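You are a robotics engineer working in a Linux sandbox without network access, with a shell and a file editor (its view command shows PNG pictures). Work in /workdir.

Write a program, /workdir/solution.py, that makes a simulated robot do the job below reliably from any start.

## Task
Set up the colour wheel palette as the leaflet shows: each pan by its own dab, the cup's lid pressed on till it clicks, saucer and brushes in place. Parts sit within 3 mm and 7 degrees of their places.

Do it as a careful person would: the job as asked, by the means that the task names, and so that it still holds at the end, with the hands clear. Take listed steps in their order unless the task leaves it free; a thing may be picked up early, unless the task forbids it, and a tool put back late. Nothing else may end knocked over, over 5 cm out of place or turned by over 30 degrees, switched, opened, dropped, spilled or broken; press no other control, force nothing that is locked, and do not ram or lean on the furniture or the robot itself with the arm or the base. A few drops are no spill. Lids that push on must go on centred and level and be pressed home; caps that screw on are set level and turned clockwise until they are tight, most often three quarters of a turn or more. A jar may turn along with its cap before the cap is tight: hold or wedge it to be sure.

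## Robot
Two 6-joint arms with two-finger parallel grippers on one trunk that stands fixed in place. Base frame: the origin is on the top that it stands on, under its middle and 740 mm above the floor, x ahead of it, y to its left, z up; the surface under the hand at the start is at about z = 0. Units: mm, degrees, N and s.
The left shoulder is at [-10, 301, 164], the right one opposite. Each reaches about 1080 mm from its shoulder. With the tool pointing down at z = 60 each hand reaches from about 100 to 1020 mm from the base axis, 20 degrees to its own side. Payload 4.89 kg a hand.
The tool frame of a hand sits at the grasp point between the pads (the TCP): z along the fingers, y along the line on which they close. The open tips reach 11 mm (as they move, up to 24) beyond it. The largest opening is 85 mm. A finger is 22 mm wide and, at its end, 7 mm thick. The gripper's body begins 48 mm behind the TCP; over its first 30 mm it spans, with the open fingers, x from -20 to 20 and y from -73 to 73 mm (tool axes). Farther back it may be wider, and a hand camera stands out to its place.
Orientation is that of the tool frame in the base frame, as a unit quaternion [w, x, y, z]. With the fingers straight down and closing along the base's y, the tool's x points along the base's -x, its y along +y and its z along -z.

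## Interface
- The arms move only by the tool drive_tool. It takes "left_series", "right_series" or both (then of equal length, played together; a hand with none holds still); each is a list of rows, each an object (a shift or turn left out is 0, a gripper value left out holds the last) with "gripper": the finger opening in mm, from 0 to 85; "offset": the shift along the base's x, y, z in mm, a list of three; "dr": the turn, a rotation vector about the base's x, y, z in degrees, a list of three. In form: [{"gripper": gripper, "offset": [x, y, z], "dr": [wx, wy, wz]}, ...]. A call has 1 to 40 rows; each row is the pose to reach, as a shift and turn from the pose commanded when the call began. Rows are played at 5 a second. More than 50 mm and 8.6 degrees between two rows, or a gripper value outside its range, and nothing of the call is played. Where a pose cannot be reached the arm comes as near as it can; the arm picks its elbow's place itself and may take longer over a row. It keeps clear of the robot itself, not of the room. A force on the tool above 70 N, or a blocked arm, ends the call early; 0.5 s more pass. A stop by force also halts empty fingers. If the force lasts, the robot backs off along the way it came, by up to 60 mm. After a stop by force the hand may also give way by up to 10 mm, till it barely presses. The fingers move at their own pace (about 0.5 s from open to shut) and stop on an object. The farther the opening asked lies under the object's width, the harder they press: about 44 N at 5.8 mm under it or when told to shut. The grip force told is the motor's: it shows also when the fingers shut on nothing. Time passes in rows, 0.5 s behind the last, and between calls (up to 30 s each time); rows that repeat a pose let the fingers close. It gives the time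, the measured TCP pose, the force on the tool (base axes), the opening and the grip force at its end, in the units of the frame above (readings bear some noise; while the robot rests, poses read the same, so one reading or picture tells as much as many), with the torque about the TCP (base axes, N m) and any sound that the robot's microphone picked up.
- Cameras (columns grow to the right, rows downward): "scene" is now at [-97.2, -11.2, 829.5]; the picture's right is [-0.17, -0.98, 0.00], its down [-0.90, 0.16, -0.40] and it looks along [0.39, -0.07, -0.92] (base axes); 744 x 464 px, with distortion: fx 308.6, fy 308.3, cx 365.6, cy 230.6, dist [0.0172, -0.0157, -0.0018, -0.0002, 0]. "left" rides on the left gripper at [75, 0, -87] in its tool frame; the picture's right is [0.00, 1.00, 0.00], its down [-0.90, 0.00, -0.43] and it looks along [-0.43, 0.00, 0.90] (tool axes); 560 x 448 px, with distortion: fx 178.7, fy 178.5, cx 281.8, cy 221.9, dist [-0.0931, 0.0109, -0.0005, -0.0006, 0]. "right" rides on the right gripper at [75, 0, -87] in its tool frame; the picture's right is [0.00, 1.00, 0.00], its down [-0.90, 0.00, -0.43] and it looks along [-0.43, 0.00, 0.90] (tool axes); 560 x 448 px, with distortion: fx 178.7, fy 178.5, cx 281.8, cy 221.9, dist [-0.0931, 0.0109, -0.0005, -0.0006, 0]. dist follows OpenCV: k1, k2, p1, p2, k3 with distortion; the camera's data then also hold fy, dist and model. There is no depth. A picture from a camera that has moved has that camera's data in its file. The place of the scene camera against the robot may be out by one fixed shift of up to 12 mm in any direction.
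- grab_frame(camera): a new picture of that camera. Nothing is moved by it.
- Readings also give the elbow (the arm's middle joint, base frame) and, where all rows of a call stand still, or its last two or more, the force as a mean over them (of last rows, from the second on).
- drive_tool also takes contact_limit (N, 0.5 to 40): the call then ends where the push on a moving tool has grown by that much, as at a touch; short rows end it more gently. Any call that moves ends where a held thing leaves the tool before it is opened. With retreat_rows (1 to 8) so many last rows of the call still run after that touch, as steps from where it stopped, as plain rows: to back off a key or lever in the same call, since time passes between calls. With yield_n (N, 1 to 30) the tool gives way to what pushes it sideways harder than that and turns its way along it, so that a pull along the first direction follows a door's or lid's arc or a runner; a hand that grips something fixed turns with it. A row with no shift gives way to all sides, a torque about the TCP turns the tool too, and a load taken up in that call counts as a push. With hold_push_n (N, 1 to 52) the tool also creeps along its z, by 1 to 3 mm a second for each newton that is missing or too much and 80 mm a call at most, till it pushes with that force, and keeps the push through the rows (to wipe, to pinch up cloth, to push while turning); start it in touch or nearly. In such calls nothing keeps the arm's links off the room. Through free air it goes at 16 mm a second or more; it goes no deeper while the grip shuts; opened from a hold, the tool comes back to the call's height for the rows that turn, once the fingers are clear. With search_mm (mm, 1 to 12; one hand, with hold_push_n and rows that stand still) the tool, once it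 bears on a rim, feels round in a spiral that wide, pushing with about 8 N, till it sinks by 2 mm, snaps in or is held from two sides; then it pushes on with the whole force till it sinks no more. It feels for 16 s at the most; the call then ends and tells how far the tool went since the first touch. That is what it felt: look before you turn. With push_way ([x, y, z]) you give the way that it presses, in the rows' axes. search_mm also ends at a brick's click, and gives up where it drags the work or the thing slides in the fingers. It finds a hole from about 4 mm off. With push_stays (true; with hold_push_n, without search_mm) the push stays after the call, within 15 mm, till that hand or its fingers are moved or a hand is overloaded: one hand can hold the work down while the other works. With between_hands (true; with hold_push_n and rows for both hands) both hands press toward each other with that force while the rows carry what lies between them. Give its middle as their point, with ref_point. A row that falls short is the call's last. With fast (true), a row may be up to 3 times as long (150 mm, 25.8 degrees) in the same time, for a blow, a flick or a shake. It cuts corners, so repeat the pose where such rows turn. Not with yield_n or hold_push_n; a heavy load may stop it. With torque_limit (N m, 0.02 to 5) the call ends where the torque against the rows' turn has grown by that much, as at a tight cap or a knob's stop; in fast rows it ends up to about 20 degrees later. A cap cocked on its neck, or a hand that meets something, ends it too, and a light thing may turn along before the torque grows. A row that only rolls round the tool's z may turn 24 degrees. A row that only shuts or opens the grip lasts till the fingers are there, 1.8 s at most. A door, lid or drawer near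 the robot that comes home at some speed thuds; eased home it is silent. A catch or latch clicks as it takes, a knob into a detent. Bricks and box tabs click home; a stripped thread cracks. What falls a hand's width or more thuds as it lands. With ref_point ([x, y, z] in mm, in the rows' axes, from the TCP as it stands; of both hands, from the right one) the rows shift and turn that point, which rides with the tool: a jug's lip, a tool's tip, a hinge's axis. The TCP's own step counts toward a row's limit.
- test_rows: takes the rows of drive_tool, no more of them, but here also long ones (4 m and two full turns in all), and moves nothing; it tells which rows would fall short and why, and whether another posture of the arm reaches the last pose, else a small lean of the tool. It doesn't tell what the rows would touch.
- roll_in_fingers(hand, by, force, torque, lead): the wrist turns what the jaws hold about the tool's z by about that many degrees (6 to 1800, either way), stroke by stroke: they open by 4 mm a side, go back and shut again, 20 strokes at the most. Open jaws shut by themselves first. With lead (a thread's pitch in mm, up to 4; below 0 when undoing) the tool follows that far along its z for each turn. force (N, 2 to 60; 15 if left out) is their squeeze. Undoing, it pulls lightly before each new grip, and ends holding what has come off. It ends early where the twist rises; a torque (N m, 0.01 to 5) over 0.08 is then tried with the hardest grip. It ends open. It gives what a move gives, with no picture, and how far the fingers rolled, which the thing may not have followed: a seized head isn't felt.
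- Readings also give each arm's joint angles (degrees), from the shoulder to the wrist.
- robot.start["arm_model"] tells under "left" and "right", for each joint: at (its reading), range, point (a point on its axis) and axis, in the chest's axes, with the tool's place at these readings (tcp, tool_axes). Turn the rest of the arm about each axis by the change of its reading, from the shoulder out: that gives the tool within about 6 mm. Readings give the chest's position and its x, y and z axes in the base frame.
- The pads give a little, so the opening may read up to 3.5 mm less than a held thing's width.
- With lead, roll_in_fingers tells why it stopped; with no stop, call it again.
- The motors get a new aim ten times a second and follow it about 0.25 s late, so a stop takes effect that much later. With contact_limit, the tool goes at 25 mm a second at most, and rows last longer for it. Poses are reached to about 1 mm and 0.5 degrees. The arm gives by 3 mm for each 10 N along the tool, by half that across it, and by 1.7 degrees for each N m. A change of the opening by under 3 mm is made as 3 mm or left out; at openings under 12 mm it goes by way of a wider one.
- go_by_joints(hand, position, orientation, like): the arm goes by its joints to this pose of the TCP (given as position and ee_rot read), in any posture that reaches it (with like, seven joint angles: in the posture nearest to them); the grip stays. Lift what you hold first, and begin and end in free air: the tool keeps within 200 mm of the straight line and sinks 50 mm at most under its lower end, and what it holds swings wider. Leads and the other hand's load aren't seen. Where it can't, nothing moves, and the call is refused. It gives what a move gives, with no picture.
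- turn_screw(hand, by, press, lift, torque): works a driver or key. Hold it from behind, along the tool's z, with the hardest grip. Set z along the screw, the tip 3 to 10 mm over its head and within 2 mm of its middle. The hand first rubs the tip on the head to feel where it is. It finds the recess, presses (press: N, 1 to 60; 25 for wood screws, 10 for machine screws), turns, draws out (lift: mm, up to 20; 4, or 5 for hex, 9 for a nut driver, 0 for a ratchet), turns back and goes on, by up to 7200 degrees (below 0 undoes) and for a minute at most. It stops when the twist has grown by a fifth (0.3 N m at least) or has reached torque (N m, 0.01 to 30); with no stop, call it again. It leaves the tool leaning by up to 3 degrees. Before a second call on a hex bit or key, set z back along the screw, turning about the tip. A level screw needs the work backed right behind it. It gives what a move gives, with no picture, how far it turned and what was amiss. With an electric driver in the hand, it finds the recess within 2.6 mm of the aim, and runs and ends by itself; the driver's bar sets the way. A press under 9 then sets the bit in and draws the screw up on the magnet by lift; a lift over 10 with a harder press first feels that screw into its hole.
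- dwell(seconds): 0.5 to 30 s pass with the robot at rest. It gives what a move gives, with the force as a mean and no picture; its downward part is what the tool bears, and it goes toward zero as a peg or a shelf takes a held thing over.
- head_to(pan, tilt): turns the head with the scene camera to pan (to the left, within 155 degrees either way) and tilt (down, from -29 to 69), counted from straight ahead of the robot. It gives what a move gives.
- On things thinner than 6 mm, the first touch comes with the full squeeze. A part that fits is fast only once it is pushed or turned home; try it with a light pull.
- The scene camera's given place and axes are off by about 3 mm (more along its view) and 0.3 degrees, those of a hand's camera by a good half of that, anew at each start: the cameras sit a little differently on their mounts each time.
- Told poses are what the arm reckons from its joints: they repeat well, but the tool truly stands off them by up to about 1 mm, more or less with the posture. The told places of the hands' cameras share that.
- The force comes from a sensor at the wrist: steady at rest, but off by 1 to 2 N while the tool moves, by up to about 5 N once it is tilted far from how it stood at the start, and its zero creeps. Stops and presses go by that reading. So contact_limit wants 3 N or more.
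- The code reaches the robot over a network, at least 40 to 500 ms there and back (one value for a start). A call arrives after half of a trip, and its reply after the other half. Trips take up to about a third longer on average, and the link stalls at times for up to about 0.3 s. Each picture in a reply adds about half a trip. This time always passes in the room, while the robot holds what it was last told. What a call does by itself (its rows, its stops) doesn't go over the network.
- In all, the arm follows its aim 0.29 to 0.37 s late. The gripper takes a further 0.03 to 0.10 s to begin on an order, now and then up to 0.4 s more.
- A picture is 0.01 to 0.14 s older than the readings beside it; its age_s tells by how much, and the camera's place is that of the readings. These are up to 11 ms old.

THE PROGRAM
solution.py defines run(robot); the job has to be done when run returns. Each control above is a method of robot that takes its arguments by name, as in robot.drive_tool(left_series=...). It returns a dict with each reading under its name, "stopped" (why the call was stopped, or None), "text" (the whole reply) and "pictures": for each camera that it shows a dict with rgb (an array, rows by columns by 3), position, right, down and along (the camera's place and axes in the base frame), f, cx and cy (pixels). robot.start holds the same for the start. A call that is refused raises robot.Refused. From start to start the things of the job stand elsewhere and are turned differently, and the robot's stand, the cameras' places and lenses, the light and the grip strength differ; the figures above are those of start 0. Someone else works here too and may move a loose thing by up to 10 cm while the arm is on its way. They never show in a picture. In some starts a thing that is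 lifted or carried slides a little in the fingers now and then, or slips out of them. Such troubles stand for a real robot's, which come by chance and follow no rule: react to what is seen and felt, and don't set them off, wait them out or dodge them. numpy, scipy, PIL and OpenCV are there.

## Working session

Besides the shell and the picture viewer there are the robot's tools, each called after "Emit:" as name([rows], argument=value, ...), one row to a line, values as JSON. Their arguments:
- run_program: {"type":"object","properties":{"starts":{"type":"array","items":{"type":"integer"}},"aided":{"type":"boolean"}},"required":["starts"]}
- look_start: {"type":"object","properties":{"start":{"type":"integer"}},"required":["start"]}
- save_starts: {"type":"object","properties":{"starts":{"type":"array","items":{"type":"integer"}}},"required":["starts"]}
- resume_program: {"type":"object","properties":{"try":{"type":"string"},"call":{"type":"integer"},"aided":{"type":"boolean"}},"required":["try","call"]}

Start 0 reads:
time_s: 0.0
left_position: [474.9, 19.7, 287.2]
left_ee_rot: [0.001, -0.002, 1.0, 0.0]
left_contact_force: [0.0, 0.0, 0.0]
left_wrist_torque: [0.0, 0.0, 0.0]
left_opening: 85.2
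left_finger_force: 0.1
left_joint angles: [30.6, 9.8, 0.0, 88.1, 98.0, 90.0, 30.7]
left_elbow: [119.0, 377.0, 583.1]
right_position: [464.3, -465.4, 274.7]
right_ee_rot: [0.0, -0.001, 1.0, 0.0]
right_contact_force: [0.0, 0.0, 0.0]
right_wrist_torque: [0.0, 0.0, 0.0]
right_opening: 85.2
right_finger_force: 0.1
right_joint angles: [-25.7, -14.1, 0.0, 112.8, 98.7, 90.0, -25.7]
right_elbow: [-30.0, -369.0, 575.9]
chest position: [-0.1, -0.1, 164.1]
chest axes: [[1.0, 0.0004, 0.0], [-0.0004, 1.0, 0.0], [0.0, 0.0, 1.0]]
head pan, tilt: [-10.1, 66.4]
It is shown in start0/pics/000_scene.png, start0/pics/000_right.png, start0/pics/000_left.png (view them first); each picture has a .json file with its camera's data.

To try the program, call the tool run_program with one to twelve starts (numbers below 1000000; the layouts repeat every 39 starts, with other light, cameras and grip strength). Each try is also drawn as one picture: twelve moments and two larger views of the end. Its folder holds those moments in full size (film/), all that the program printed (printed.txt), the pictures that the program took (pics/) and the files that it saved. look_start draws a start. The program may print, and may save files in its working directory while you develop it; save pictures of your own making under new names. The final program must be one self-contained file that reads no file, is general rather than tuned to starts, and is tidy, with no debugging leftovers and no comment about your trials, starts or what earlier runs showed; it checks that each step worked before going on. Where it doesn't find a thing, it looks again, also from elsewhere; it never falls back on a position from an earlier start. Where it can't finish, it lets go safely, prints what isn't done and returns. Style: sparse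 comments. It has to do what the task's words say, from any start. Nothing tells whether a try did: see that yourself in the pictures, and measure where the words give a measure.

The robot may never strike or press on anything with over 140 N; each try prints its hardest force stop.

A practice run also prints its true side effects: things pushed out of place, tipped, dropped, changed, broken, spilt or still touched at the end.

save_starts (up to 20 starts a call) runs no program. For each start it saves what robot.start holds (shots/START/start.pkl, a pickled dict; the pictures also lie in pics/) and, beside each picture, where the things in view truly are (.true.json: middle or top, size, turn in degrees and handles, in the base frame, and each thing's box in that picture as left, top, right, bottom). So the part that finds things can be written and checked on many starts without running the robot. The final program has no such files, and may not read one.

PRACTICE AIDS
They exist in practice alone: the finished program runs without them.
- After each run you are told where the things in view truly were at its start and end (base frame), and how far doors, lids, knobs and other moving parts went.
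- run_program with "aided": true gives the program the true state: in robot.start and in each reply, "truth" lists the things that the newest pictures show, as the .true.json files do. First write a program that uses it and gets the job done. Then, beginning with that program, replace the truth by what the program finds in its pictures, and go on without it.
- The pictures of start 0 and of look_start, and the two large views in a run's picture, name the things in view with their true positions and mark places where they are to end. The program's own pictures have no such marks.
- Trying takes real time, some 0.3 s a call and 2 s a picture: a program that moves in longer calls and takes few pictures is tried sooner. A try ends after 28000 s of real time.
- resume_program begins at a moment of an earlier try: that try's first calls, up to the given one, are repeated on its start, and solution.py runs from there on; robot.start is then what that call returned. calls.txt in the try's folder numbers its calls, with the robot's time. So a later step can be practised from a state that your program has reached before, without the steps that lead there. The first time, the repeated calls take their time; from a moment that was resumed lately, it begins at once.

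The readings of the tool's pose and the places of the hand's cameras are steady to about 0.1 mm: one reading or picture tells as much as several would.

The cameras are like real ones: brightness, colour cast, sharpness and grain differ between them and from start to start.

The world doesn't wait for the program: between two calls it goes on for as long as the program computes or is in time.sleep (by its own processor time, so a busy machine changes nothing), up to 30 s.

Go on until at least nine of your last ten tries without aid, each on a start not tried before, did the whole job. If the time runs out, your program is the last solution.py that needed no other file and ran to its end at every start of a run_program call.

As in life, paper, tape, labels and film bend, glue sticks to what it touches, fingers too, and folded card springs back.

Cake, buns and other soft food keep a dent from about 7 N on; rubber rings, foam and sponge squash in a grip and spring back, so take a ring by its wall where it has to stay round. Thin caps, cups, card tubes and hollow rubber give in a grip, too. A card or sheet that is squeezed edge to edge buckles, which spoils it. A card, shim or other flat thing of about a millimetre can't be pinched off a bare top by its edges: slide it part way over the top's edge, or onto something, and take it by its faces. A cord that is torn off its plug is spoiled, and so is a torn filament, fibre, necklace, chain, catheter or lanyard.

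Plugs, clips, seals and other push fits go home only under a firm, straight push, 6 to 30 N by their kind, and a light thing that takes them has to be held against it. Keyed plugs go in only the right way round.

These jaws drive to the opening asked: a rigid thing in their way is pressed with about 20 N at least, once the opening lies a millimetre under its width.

```bash
cd /workdir; ls -laR . | head -60; cat start0/pics/*.json; nproc; free -g; python3 -c "import cv2, scipy, numpy; print(cv2.__version__, scipy.__version__, numpy.__version__)"
```

```text
.:
total 16
drwxr-xr-x  4 agent agent 4096 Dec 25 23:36 .
drwxr-xr-x 22 root  root  4096 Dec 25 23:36 ..
drwxr-xr-x  2 agent agent 4096 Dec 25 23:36 pics
drwxr-xr-x  3 agent agent 4096 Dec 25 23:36 start0

./pics:
total 8
drwxr-xr-x 2 agent agent 4096 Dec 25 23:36 .
drwxr-xr-x 4 agent agent 4096 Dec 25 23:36 ..

./start0:
total 12
drwxr-xr-x 3 agent agent 4096 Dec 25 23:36 .
drwxr-xr-x 4 agent agent 4096 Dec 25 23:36 ..
drwxr-xr-x 2 agent agent 4096 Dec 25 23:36 pics

./start0/pics:
total 1164
drwxr-xr-x 2 agent agent   4096 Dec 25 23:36 .
drwxr-xr-x 3 agent agent   4096 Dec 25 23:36 ..
-rw-r--r-- 1 agent agent    271 Jan  1  1970 000_left.json
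-rw-r--r-- 1 agent agent 326165 Jan  1  1970 000_left.png
-rw-r--r-- 1 agent agent    273 Jan  1  1970 000_right.json
-rw-r--r-- 1 agent agent 380179 Jan  1  1970 000_right.png
-rw-r--r-- 1 agent agent    275 Jan  1  1970 000_scene.json
-rw-r--r-- 1 agent agent 462413 Jan  1  1970 000_scene.png
{"position": [399.0, 20.6, 374.6], "right": [-0.0025, 1.0, 0.0005], "down": [0.9018, 0.0021, 0.4323], "along": [0.4323, 0.0016, -0.9018], "f": 178.7, "cx": 281.8, "cy": 221.9, "fy": 178.5, "dist": [-0.0931, 0.0109, -0.0005, -0.0006, 0], "model": "radial", "age_s": 0.108}{"position": [389.6, -464.9, 361.1], "right": [-0.0006, 1.0, 0.0004], "down": [0.9025, 0.0004, 0.4306], "along": [0.4306, 0.0006, -0.9025], "f": 178.7, "cx": 281.8, "cy": 221.9, "fy": 178.5, "dist": [-0.0931, 0.0109, -0.0005, -0.0006, 0], "model": "radial", "age_s": 0.101}{"position": [-97.2, -11.2, 829.5], "right": [-0.1747, -0.9846, 0.0], "down": [-0.9023, 0.1601, -0.4003], "along": [0.3941, -0.0699, -0.9164], "f": 308.6, "cx": 365.6, "cy": 230.6, "fy": 308.3, "dist": [0.0172, -0.0157, -0.0018, -0.0002, 0], "model": "radial", "age_s": 0.08}2
               total        used        free      shared  buff/cache   available
Mem:               3           0           3           0           0           3
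Swap:              0           0           0
4.12.0 1.16.1 2.3.5
```

View /workdir/start0/pics/000_scene.png

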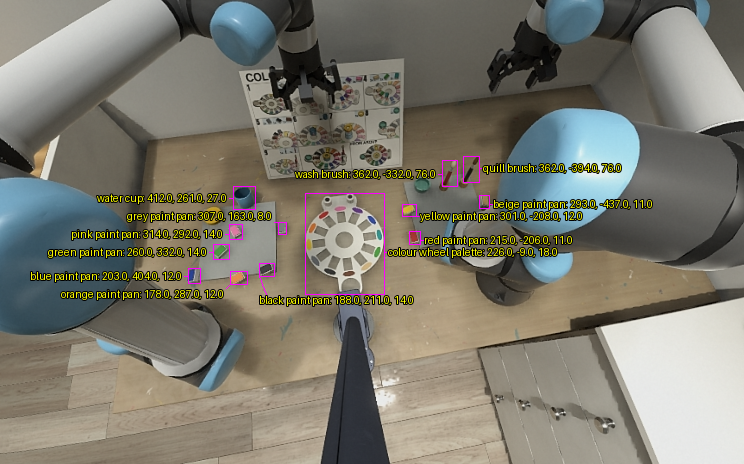

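View /workdir/start0/pics/000_right.png

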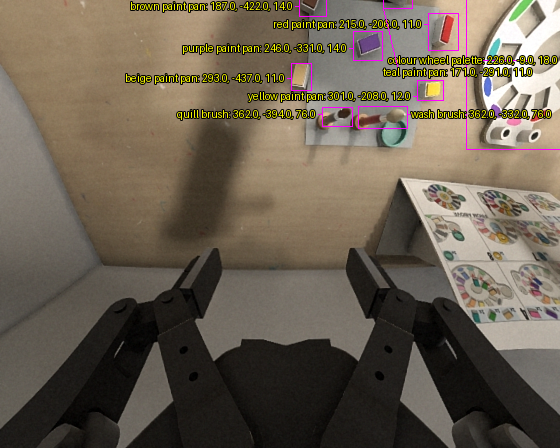

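View /workdir/start0/pics/000_left.png

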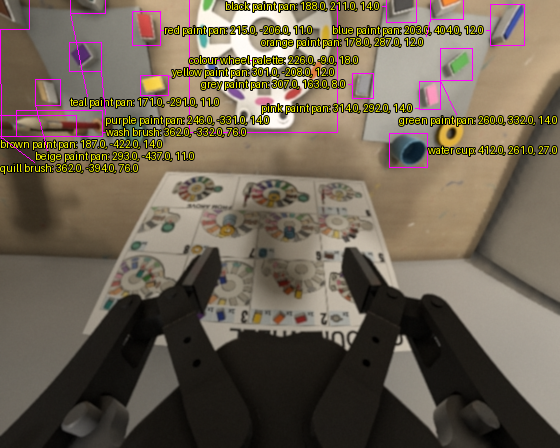

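Emit:
save_starts(starts=[0,1,2,3,4,5,6,7,8,9,10,11,12,13,14,15,16,17,18,19])

```text
shots/0: start.pkl, pics/000_scene.true.json, pics/000_right.true.json, pics/000_left.true.json
shots/1: start.pkl, pics/000_scene.true.json, pics/000_right.true.json, pics/000_left.true.json
shots/2: start.pkl, pics/000_scene.true.json, pics/000_right.true.json, pics/000_left.true.json
shots/3: start.pkl, pics/000_scene.true.json, pics/000_right.true.json, pics/000_left.true.json
shots/4: start.pkl, pics/000_scene.true.json, pics/000_right.true.json, pics/000_left.true.json
shots/5: start.pkl, pics/000_scene.true.json, pics/000_right.true.json, pics/000_left.true.json
shots/6: start.pkl, pics/000_scene.true.json, pics/000_right.true.json, pics/000_left.true.json
shots/7: start.pkl, pics/000_scene.true.json, pics/000_right.true.json, pics/000_left.true.json
shots/8: start.pkl, pics/000_scene.true.json, pics/000_right.true.json, pics/000_left.true.json
shots/9: start.pkl, pics/000_scene.true.json, pics/000_right.true.json, pics/000_left.true.json
shots/10: start.pkl, pics/000_scene.true.json, pics/000_right.true.json, pics/000_left.true.json
shots/11: start.pkl, pics/000_scene.true.json, pics/000_right.true.json, pics/000_left.true.json
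shots/12: start.pkl, pics/000_scene.true.json, pics/000_right.true.json, pics/000_left.true.json
shots/13: start.pkl, pics/000_scene.true.json, pics/000_right.true.json, pics/000_left.true.json
shots/14: start.pkl, pics/000_scene.true.json, pics/000_right.true.json, pics/000_left.true.json
shots/15: start.pkl, pics/000_scene.true.json, pics/000_right.true.json, pics/000_left.true.json
shots/16: start.pkl, pics/000_scene.true.json, pics/000_right.true.json, pics/000_left.true.json
shots/17: start.pkl, pics/000_scene.true.json, pics/000_right.true.json, pics/000_left.true.json
shots/18: start.pkl, pics/000_scene.true.json, pics/000_right.true.json, pics/000_left.true.json
shots/19: start.pkl, pics/000_scene.true.json, pics/000_right.true.json, pics/000_left.true.json
```

Emit:
save_starts(starts=[20,21,22,23,24,25,26,27,28,29,30,31,32,33,34,35,36,37,38])

```text
shots/20: start.pkl, pics/000_scene.true.json, pics/000_right.true.json, pics/000_left.true.json
shots/21: start.pkl, pics/000_scene.true.json, pics/000_right.true.json, pics/000_left.true.json
shots/22: start.pkl, pics/000_scene.true.json, pics/000_right.true.json, pics/000_left.true.json
shots/23: start.pkl, pics/000_scene.true.json, pics/000_right.true.json, pics/000_left.true.json
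shots/24: start.pkl, pics/000_scene.true.json, pics/000_right.true.json, pics/000_left.true.json
shots/25: start.pkl, pics/000_scene.true.json, pics/000_right.true.json, pics/000_left.true.json
shots/26: start.pkl, pics/000_scene.true.json, pics/000_right.true.json, pics/000_left.true.json
shots/27: start.pkl, pics/000_scene.true.json, pics/000_right.true.json, pics/000_left.true.json
shots/28: start.pkl, pics/000_scene.true.json, pics/000_right.true.json, pics/000_left.true.json
shots/29: start.pkl, pics/000_scene.true.json, pics/000_right.true.json, pics/000_left.true.json
shots/30: start.pkl, pics/000_scene.true.json, pics/000_right.true.json, pics/000_left.true.json
shots/31: start.pkl, pics/000_scene.true.json, pics/000_right.true.json, pics/000_left.true.json
shots/32: start.pkl, pics/000_scene.true.json, pics/000_right.true.json, pics/000_left.true.json
shots/33: start.pkl, pics/000_scene.true.json, pics/000_right.true.json, pics/000_left.true.json
shots/34: start.pkl, pics/000_scene.true.json, pics/000_right.true.json, pics/000_left.true.json
shots/35: start.pkl, pics/000_scene.true.json, pics/000_right.true.json, pics/000_left.true.json
shots/36: start.pkl, pics/000_scene.true.json, pics/000_right.true.json, pics/000_left.true.json
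shots/37: start.pkl, pics/000_scene.true.json, pics/000_right.true.json, pics/000_left.true.json
shots/38: start.pkl, pics/000_scene.true.json, pics/000_right.true.json, pics/000_left.true.json
```

```bash
cd /workdir; ls shots/0 shots/0/pics; cat shots/0/pics/000_scene.true.json; echo; cat shots/0/pics/000_left.true.json; echo; python3 -c "
import pickle
d=pickle.load(open('shots/0/start.pkl','rb'))
for k,v in d.items():
    if k!='pictures': print(k, ':', v)
for k,v in d['pictures'].items():
    print(k,{a:(b if a!='rgb' else b.shape) for a,b in v.items()})
"
```

```text
shots/0:
pics
start.pkl

shots/0/pics:
000_left.json
000_left.png
000_left.true.json
000_right.json
000_right.png
000_right.true.json
000_scene.json
000_scene.png
000_scene.true.json
{"time_s": 0.0, "things": [{"name": "colour wheel palette", "centre": [226.0, -9.0, 18.0], "size": [311.0, 220.0, 36.0], "yaw": -1.0, "tilt": 0, "foot_top_z": [0.0, 36.0], "box": [305, 193, 384, 294]}, {"name": "blue paint pan", "centre": [203.0, 404.0, 12.0], "size": [34.0, 22.0, 16.0], "yaw": 172.0, "tilt": 27, "foot_top_z": [-1.0, 24.0], "box": [188, 268, 200, 283]}, {"name": "orange paint pan", "centre": [178.0, 287.0, 12.0], "size": [34.0, 22.0, 16.0], "yaw": -69.0, "tilt": 18, "foot_top_z": [0.0, 25.0], "box": [230, 271, 247, 284]}, {"name": "black paint pan", "centre": [188.0, 211.0, 14.0], "size": [34.0, 22.0, 16.0], "yaw": -74.0, "tilt": 0, "foot_top_z": [6.0, 22.0], "box": [259, 263, 274, 276]}, {"name": "green paint pan", "centre": [260.0, 332.0, 14.0], "size": [34.0, 22.0, 16.0], "yaw": -49.0, "tilt": 0, "foot_top_z": [6.0, 22.0], "box": [213, 244, 229, 259]}, {"name": "pink paint pan", "centre": [314.0, 292.0, 14.0], "size": [34.0, 22.0, 16.0], "yaw": -154.0, "tilt": 0, "foot_top_z": [6.0, 22.0], "box": [229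, 224, 242, 239]}, {"name": "grey paint pan", "centre": [307.0, 163.0, 8.0], "size": [34.0, 22.0, 16.0], "yaw": -5.0, "tilt": 0, "foot_top_z": [0.0, 16.0], "box": [278, 222, 286, 234]}, {"name": "red paint pan", "centre": [215.0, -206.0, 11.0], "size": [34.0, 22.0, 16.0], "yaw": 0.0, "tilt": 21, "foot_top_z": [0.0, 22.0], "box": [409, 231, 420, 244]}, {"name": "teal paint pan", "centre": [171.0, -291.0, 11.0], "size": [34.0, 22.0, 16.0], "yaw": -107.0, "tilt": 19, "foot_top_z": [0.0, 23.0]}, {"name": "brown paint pan", "centre": [187.0, -422.0, 14.0], "size": [34.0, 22.0, 16.0], "yaw": -23.0, "tilt": 0, "foot_top_z": [6.0, 22.0]}, {"name": "yellow paint pan", "centre": [301.0, -208.0, 12.0], "size": [34.0, 22.0, 16.0], "yaw": 101.0, "tilt": 16, "foot_top_z": [0.0, 25.0], "box": [402, 204, 416, 216]}, {"name": "purple paint pan", "centre": [246.0, -331.0, 14.0], "size": [34.0, 22.0, 16.0], "yaw": -68.0, "tilt": 0, "foot_top_z": [6.0, 22.0]}, {"name": "beige paint pan", "centre": [293.0, -437.0, 11.0], "size": [34.0, 22.0, 16.0], "yaw": 168.0, "tilt": 22, "foot_top_z": [0.0, 23.0], "box": [479, 195, 489, 208]}, {"name": "wash brush", "centre": [362.0, -332.0, 76.0], "size": [15.0, 15.0, 140.0], "yaw": -90.0, "tilt": 0, "foot_top_z": [6.0, 146.0], "box": [442, 160, 457, 186]}, {"name": "quill brush", "centre": [362.0, -394.0, 76.0], "size": [12.0, 12.0, 140.0], "yaw": -90.0, "tilt": 0, "foot_top_z": [6.0, 146.0], "box": [463, 156, 479, 182]}, {"name": "water cup", "centre": [412.0, 261.0, 27.0], "size": [48.0, 48.0, 44.0], "yaw": -38.0, "tilt": 13, "foot_top_z": [-3.0, 56.0], "box": [233, 186, 255, 209]}]}
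{"time_s": 0.0, "things": [{"name": "colour wheel palette", "centre": [226.0, -9.0, 18.0], "size": [311.0, 220.0, 36.0], "yaw": -1.0, "tilt": 0, "foot_top_z": [0.0, 36.0], "box": [189, -16, 337, 132]}, {"name": "blue paint pan", "centre": [203.0, 404.0, 12.0], "size": [34.0, 22.0, 16.0], "yaw": 172.0, "tilt": 27, "foot_top_z": [-1.0, 24.0], "box": [490, 4, 524, 45]}, {"name": "orange paint pan", "centre": [178.0, 287.0, 12.0], "size": [34.0, 22.0, 16.0], "yaw": -69.0, "tilt": 18, "foot_top_z": [0.0, 25.0], "box": [430, -9, 463, 19]}, {"name": "black paint pan", "centre": [188.0, 211.0, 14.0], "size": [34.0, 22.0, 16.0], "yaw": -74.0, "tilt": 0, "foot_top_z": [6.0, 22.0], "box": [386, -11, 416, 22]}, {"name": "green paint pan", "centre": [260.0, 332.0, 14.0], "size": [34.0, 22.0, 16.0], "yaw": -49.0, "tilt": 0, "foot_top_z": [6.0, 22.0], "box": [440, 48, 472, 80]}, {"name": "pink paint pan", "centre": [314.0, 292.0, 14.0], "size": [34.0, 22.0, 16.0], "yaw": -154.0, "tilt": 0, "foot_top_z": [6.0, 22.0], "box": [419, 81, 440, 109]}, {"name": "grey paint pan", "centre": [307.0, 163.0, 8.0], "size": [34.0, 22.0, 16.0], "yaw": -5.0, "tilt": 0, "foot_top_z": [0.0, 16.0], "box": [352, 73, 373, 98]}, {"name": "red paint pan", "centre": [215.0, -206.0, 11.0], "size": [34.0, 22.0, 16.0], "yaw": 0.0, "tilt": 21, "foot_top_z": [0.0, 22.0], "box": [132, 11, 160, 45]}, {"name": "teal paint pan", "centre": [171.0, -291.0, 11.0], "size": [34.0, 22.0, 16.0], "yaw": -107.0, "tilt": 19, "foot_top_z": [0.0, 23.0], "box": [70, -9, 105, 13]}, {"name": "brown paint pan", "centre": [187.0, -422.0, 14.0], "size": [34.0, 22.0, 16.0], "yaw": -23.0, "tilt": 0, "foot_top_z": [6.0, 22.0], "box": [-27, -25, 29, 29]}, {"name": "yellow paint pan", "centre": [301.0, -208.0, 12.0], "size": [34.0, 22.0, 16.0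], "yaw": 101.0, "tilt": 16, "foot_top_z": [0.0, 25.0], "box": [140, 75, 168, 95]}, {"name": "purple paint pan", "centre": [246.0, -331.0, 14.0], "size": [34.0, 22.0, 16.0], "yaw": -68.0, "tilt": 0, "foot_top_z": [6.0, 22.0], "box": [69, 42, 101, 71]}, {"name": "beige paint pan", "centre": [293.0, -437.0, 11.0], "size": [34.0, 22.0, 16.0], "yaw": 168.0, "tilt": 22, "foot_top_z": [0.0, 23.0], "box": [35, 79, 60, 105]}, {"name": "wash brush", "centre": [362.0, -332.0, 76.0], "size": [15.0, 15.0, 140.0], "yaw": -90.0, "tilt": 0, "foot_top_z": [6.0, 146.0], "box": [16, 110, 102, 136]}, {"name": "quill brush", "centre": [362.0, -394.0, 76.0], "size": [12.0, 12.0, 140.0], "yaw": -90.0, "tilt": 0, "foot_top_z": [6.0, 146.0], "box": [-8, 115, 76, 136]}, {"name": "water cup", "centre": [412.0, 261.0, 27.0], "size": [48.0, 48.0, 44.0], "yaw": -38.0, "tilt": 13, "foot_top_z": [-3.0, 56.0], "box": [389, 133, 427, 167]}]}
stopped : None
text : time_s: 0.0
left_position: [474.9, 19.7, 287.2]
left_ee_rot: [0.001, -0.002, 1.0, 0.0]
left_contact_force: [0.0, 0.0, 0.0]
left_wrist_torque: [0.0, 0.0, 0.0]
left_opening: 85.2
left_finger_force: 0.1
left_joint angles: [30.6, 9.8, 0.0, 88.1, 98.0, 90.0, 30.7]
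left_elbow: [119.0, 377.0, 583.1]
right_position: [464.3, -465.4, 274.7]
right_ee_rot: [0.0, -0.001, 1.0, 0.0]
right_contact_force: [0.0, 0.0, 0.0]
right_wrist_torque: [0.0, 0.0, 0.0]
right_opening: 85.2
right_finger_force: 0.1
right_joint angles: [-25.7, -14.1, 0.0, 112.8, 98.7, 90.0, -25.7]
right_elbow: [-30.0, -369.0, 575.9]
chest position: [-0.1, -0.1, 164.1]
chest axes: [[1.0, 0.0004, 0.0], [-0.0004, 1.0, 0.0], [0.0, 0.0, 1.0]]
head pan, tilt: [-10.1, 66.4]
time_s : 0.0
left_position : [474.9, 19.7, 287.2]
left_ee_rot : [0.001, -0.002, 1.0, 0.0]
left_contact_force : [0.0, 0.0, 0.0]
left_wrist_torque : [0.0, 0.0, 0.0]
left_opening : 85.2
left_finger_force : 0.1
left_joint angles : [30.6, 9.8, 0.0, 88.1, 98.0, 90.0, 30.7]
left_elbow : [119.0, 377.0, 583.1]
right_position : [464.3, -465.4, 274.7]
right_ee_rot : [0.0, -0.001, 1.0, 0.0]
right_contact_force : [0.0, 0.0, 0.0]
right_wrist_torque : [0.0, 0.0, 0.0]
right_opening : 85.2
right_finger_force : 0.1
right_joint angles : [-25.7, -14.1, 0.0, 112.8, 98.7, 90.0, -25.7]
right_elbow : [-30.0, -369.0, 575.9]
chest position : [-0.1, -0.1, 164.1]
chest axes : [[1.0, 0.0004, 0.0], [-0.0004, 1.0, 0.0], [0.0, 0.0, 1.0]]
head pan, tilt : [-10.1, 66.4]
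arm_model : {'left': {'at': [30.56, 9.8, 0.0, 88.09, 97.95, 90.05, 30.72], 'range': [[-170.0, 170.0], [-95.0, 112.0], [0.0, 0.0], [2.0, 164.0], [-66.0, 273.0], [-170.0, 170.0], [-175.0, 175.0]], 'point': [[60.0, 420.0, 0.0], [-10.2, 301.2, 0.0], [-10.2, 301.2, 0.0], [118.7, 377.2, 418.8], [453.0, 179.8, 365.1], [388.5, 70.4, 365.1], [474.7, 19.6, 265.2]], 'axis': [[0.0, 0.0, -1.0], [0.5085, 0.8611, 0.0], [0.0, 0.0, 0.0], [0.5085, 0.8611, 0.0], [-0.5085, -0.8611, 0.0], [0.8611, -0.5085, 0.0012], [-0.0014, -0.0001, 1.0]], 'slides': [False, False, False, False, False, False, False], 'tcp': [474.9, 19.6, 123.1], 'tool_axes': [[-1.0, -0.0027, -0.0014], [-0.0027, 1.0, 0.0001], [0.0014, 0.0001, -1.0]]}, 'right': {'at': [-25.67, -14.08, 0.0, 112.79, 98.69, 90.0, -25.73], 'range': [[-170.0, 170.0], [-95.0, 112.0], [0.0, 0.0], [2.0, 164.0], [-66.0, 273.0], [-170.0, 170.0], [-175.0, 175.0]], 'point': [[60.0, -420.0, 0.0], [119.8, -295.6, 0.0], [119.8, -295.6, 0.0], [-30.2, -368.9, 412.3], [319.1, -536.8, 352.9], [374.1, -422.3, 352.9], [464.2, -465.6, 252.9]], 'axis': [[0.0, 0.0, 1.0], [0.4333, 0.9013, 0.0], [0.0, 0.0, 0.0], [0.4333, 0.9013, 0.0], [-0.4333, -0.9013, 0.0], [-0.9013, 0.4333, 0.0003], [-0.0003, 0.0001, -1.0]], 'slides': [False, False, False, False, False, False, False], 'tcp': [464.2, -465.6, 110.9], 'tool_axes': [[-1.0, -0.001, 0.0003], [-0.001, 1.0, 0.0001], [-0.0003, 0.0001, -1.0]]}}
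scene {'position': array([-97.2, -11.2, 829.5]), 'right': array([-0.1747, -0.9846,  0.    ]), 'down': array([-0.9023,  0.1601, -0.4003]), 'along': array([ 0.3941, -0.0699, -0.9164]), 'f': 308.6, 'cx': 365.6, 'cy': 230.6, 'fy': 308.3, 'dist': array([ 0.0172, -0.0157, -0.0018, -0.0002,  0.    ]), 'model': 'radial', 'age_s': 0.08, 'rgb': (464, 744, 3)}
right {'position': array([ 389.6, -464.9,  361.1]), 'right': array([-6.e-04,  1.e+00,  4.e-04]), 'down': array([9.025e-01, 4.000e-04, 4.306e-01]), 'along': array([ 4.306e-01,  6.000e-04, -9.025e-01]), 'f': 178.7, 'cx': 281.8, 'cy': 221.9, 'fy': 178.5, 'dist': array([-0.0931,  0.0109, -0.0005, -0.0006,  0.    ]), 'model': 'radial', 'age_s': 0.101, 'rgb': (448, 560, 3)}
left {'position': array([399. ,  20.6, 374.6]), 'right': array([-2.5e-03,  1.0e+00,  5.0e-04]), 'down': array([0.9018, 0.0021, 0.4323]), 'along': array([ 0.4323,  0.0016, -0.9018]), 'f': 178.7, 'cx': 281.8, 'cy': 221.9, 'fy': 178.5, 'dist': array([-0.0931,  0.0109, -0.0005, -0.0006,  0.    ]), 'model': 'radial', 'age_s': 0.108, 'rgb': (448, 560, 3)}
```

```bash
cd /workdir; mkdir -p tmp; cat > mont.py <<'E'
import sys, cv2, numpy as np
def mont(ims, cols):
    h=max(i.shape[0] for i in ims); w=max(i.shape[1] for i in ims)
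    rows=(len(ims)+cols-1)//cols
    o=np.zeros((rows*h,cols*w,3),np.uint8)
    for k,i in enumerate(ims):
        o[k//cols*h:k//cols*h+i.shape[0],k%cols*w:k%cols*w+i.shape[1]]=i
    return o
E
python3 -c "
import cv2
from mont import *
im=cv2.imread('shots/0/pics/000_scene.png')
cv2.imwrite('tmp/a.png',cv2.resize(im[40:330,160:540],None,fx=4,fy=4,interpolation=cv2.INTER_CUBIC))
ims=[cv2.imread(f'shots/{s}/pics/000_scene.png') for s in range(1,7)]
cv2.imwrite('tmp/b.png',mont(ims,2))
"
```

```text
(no output)
```

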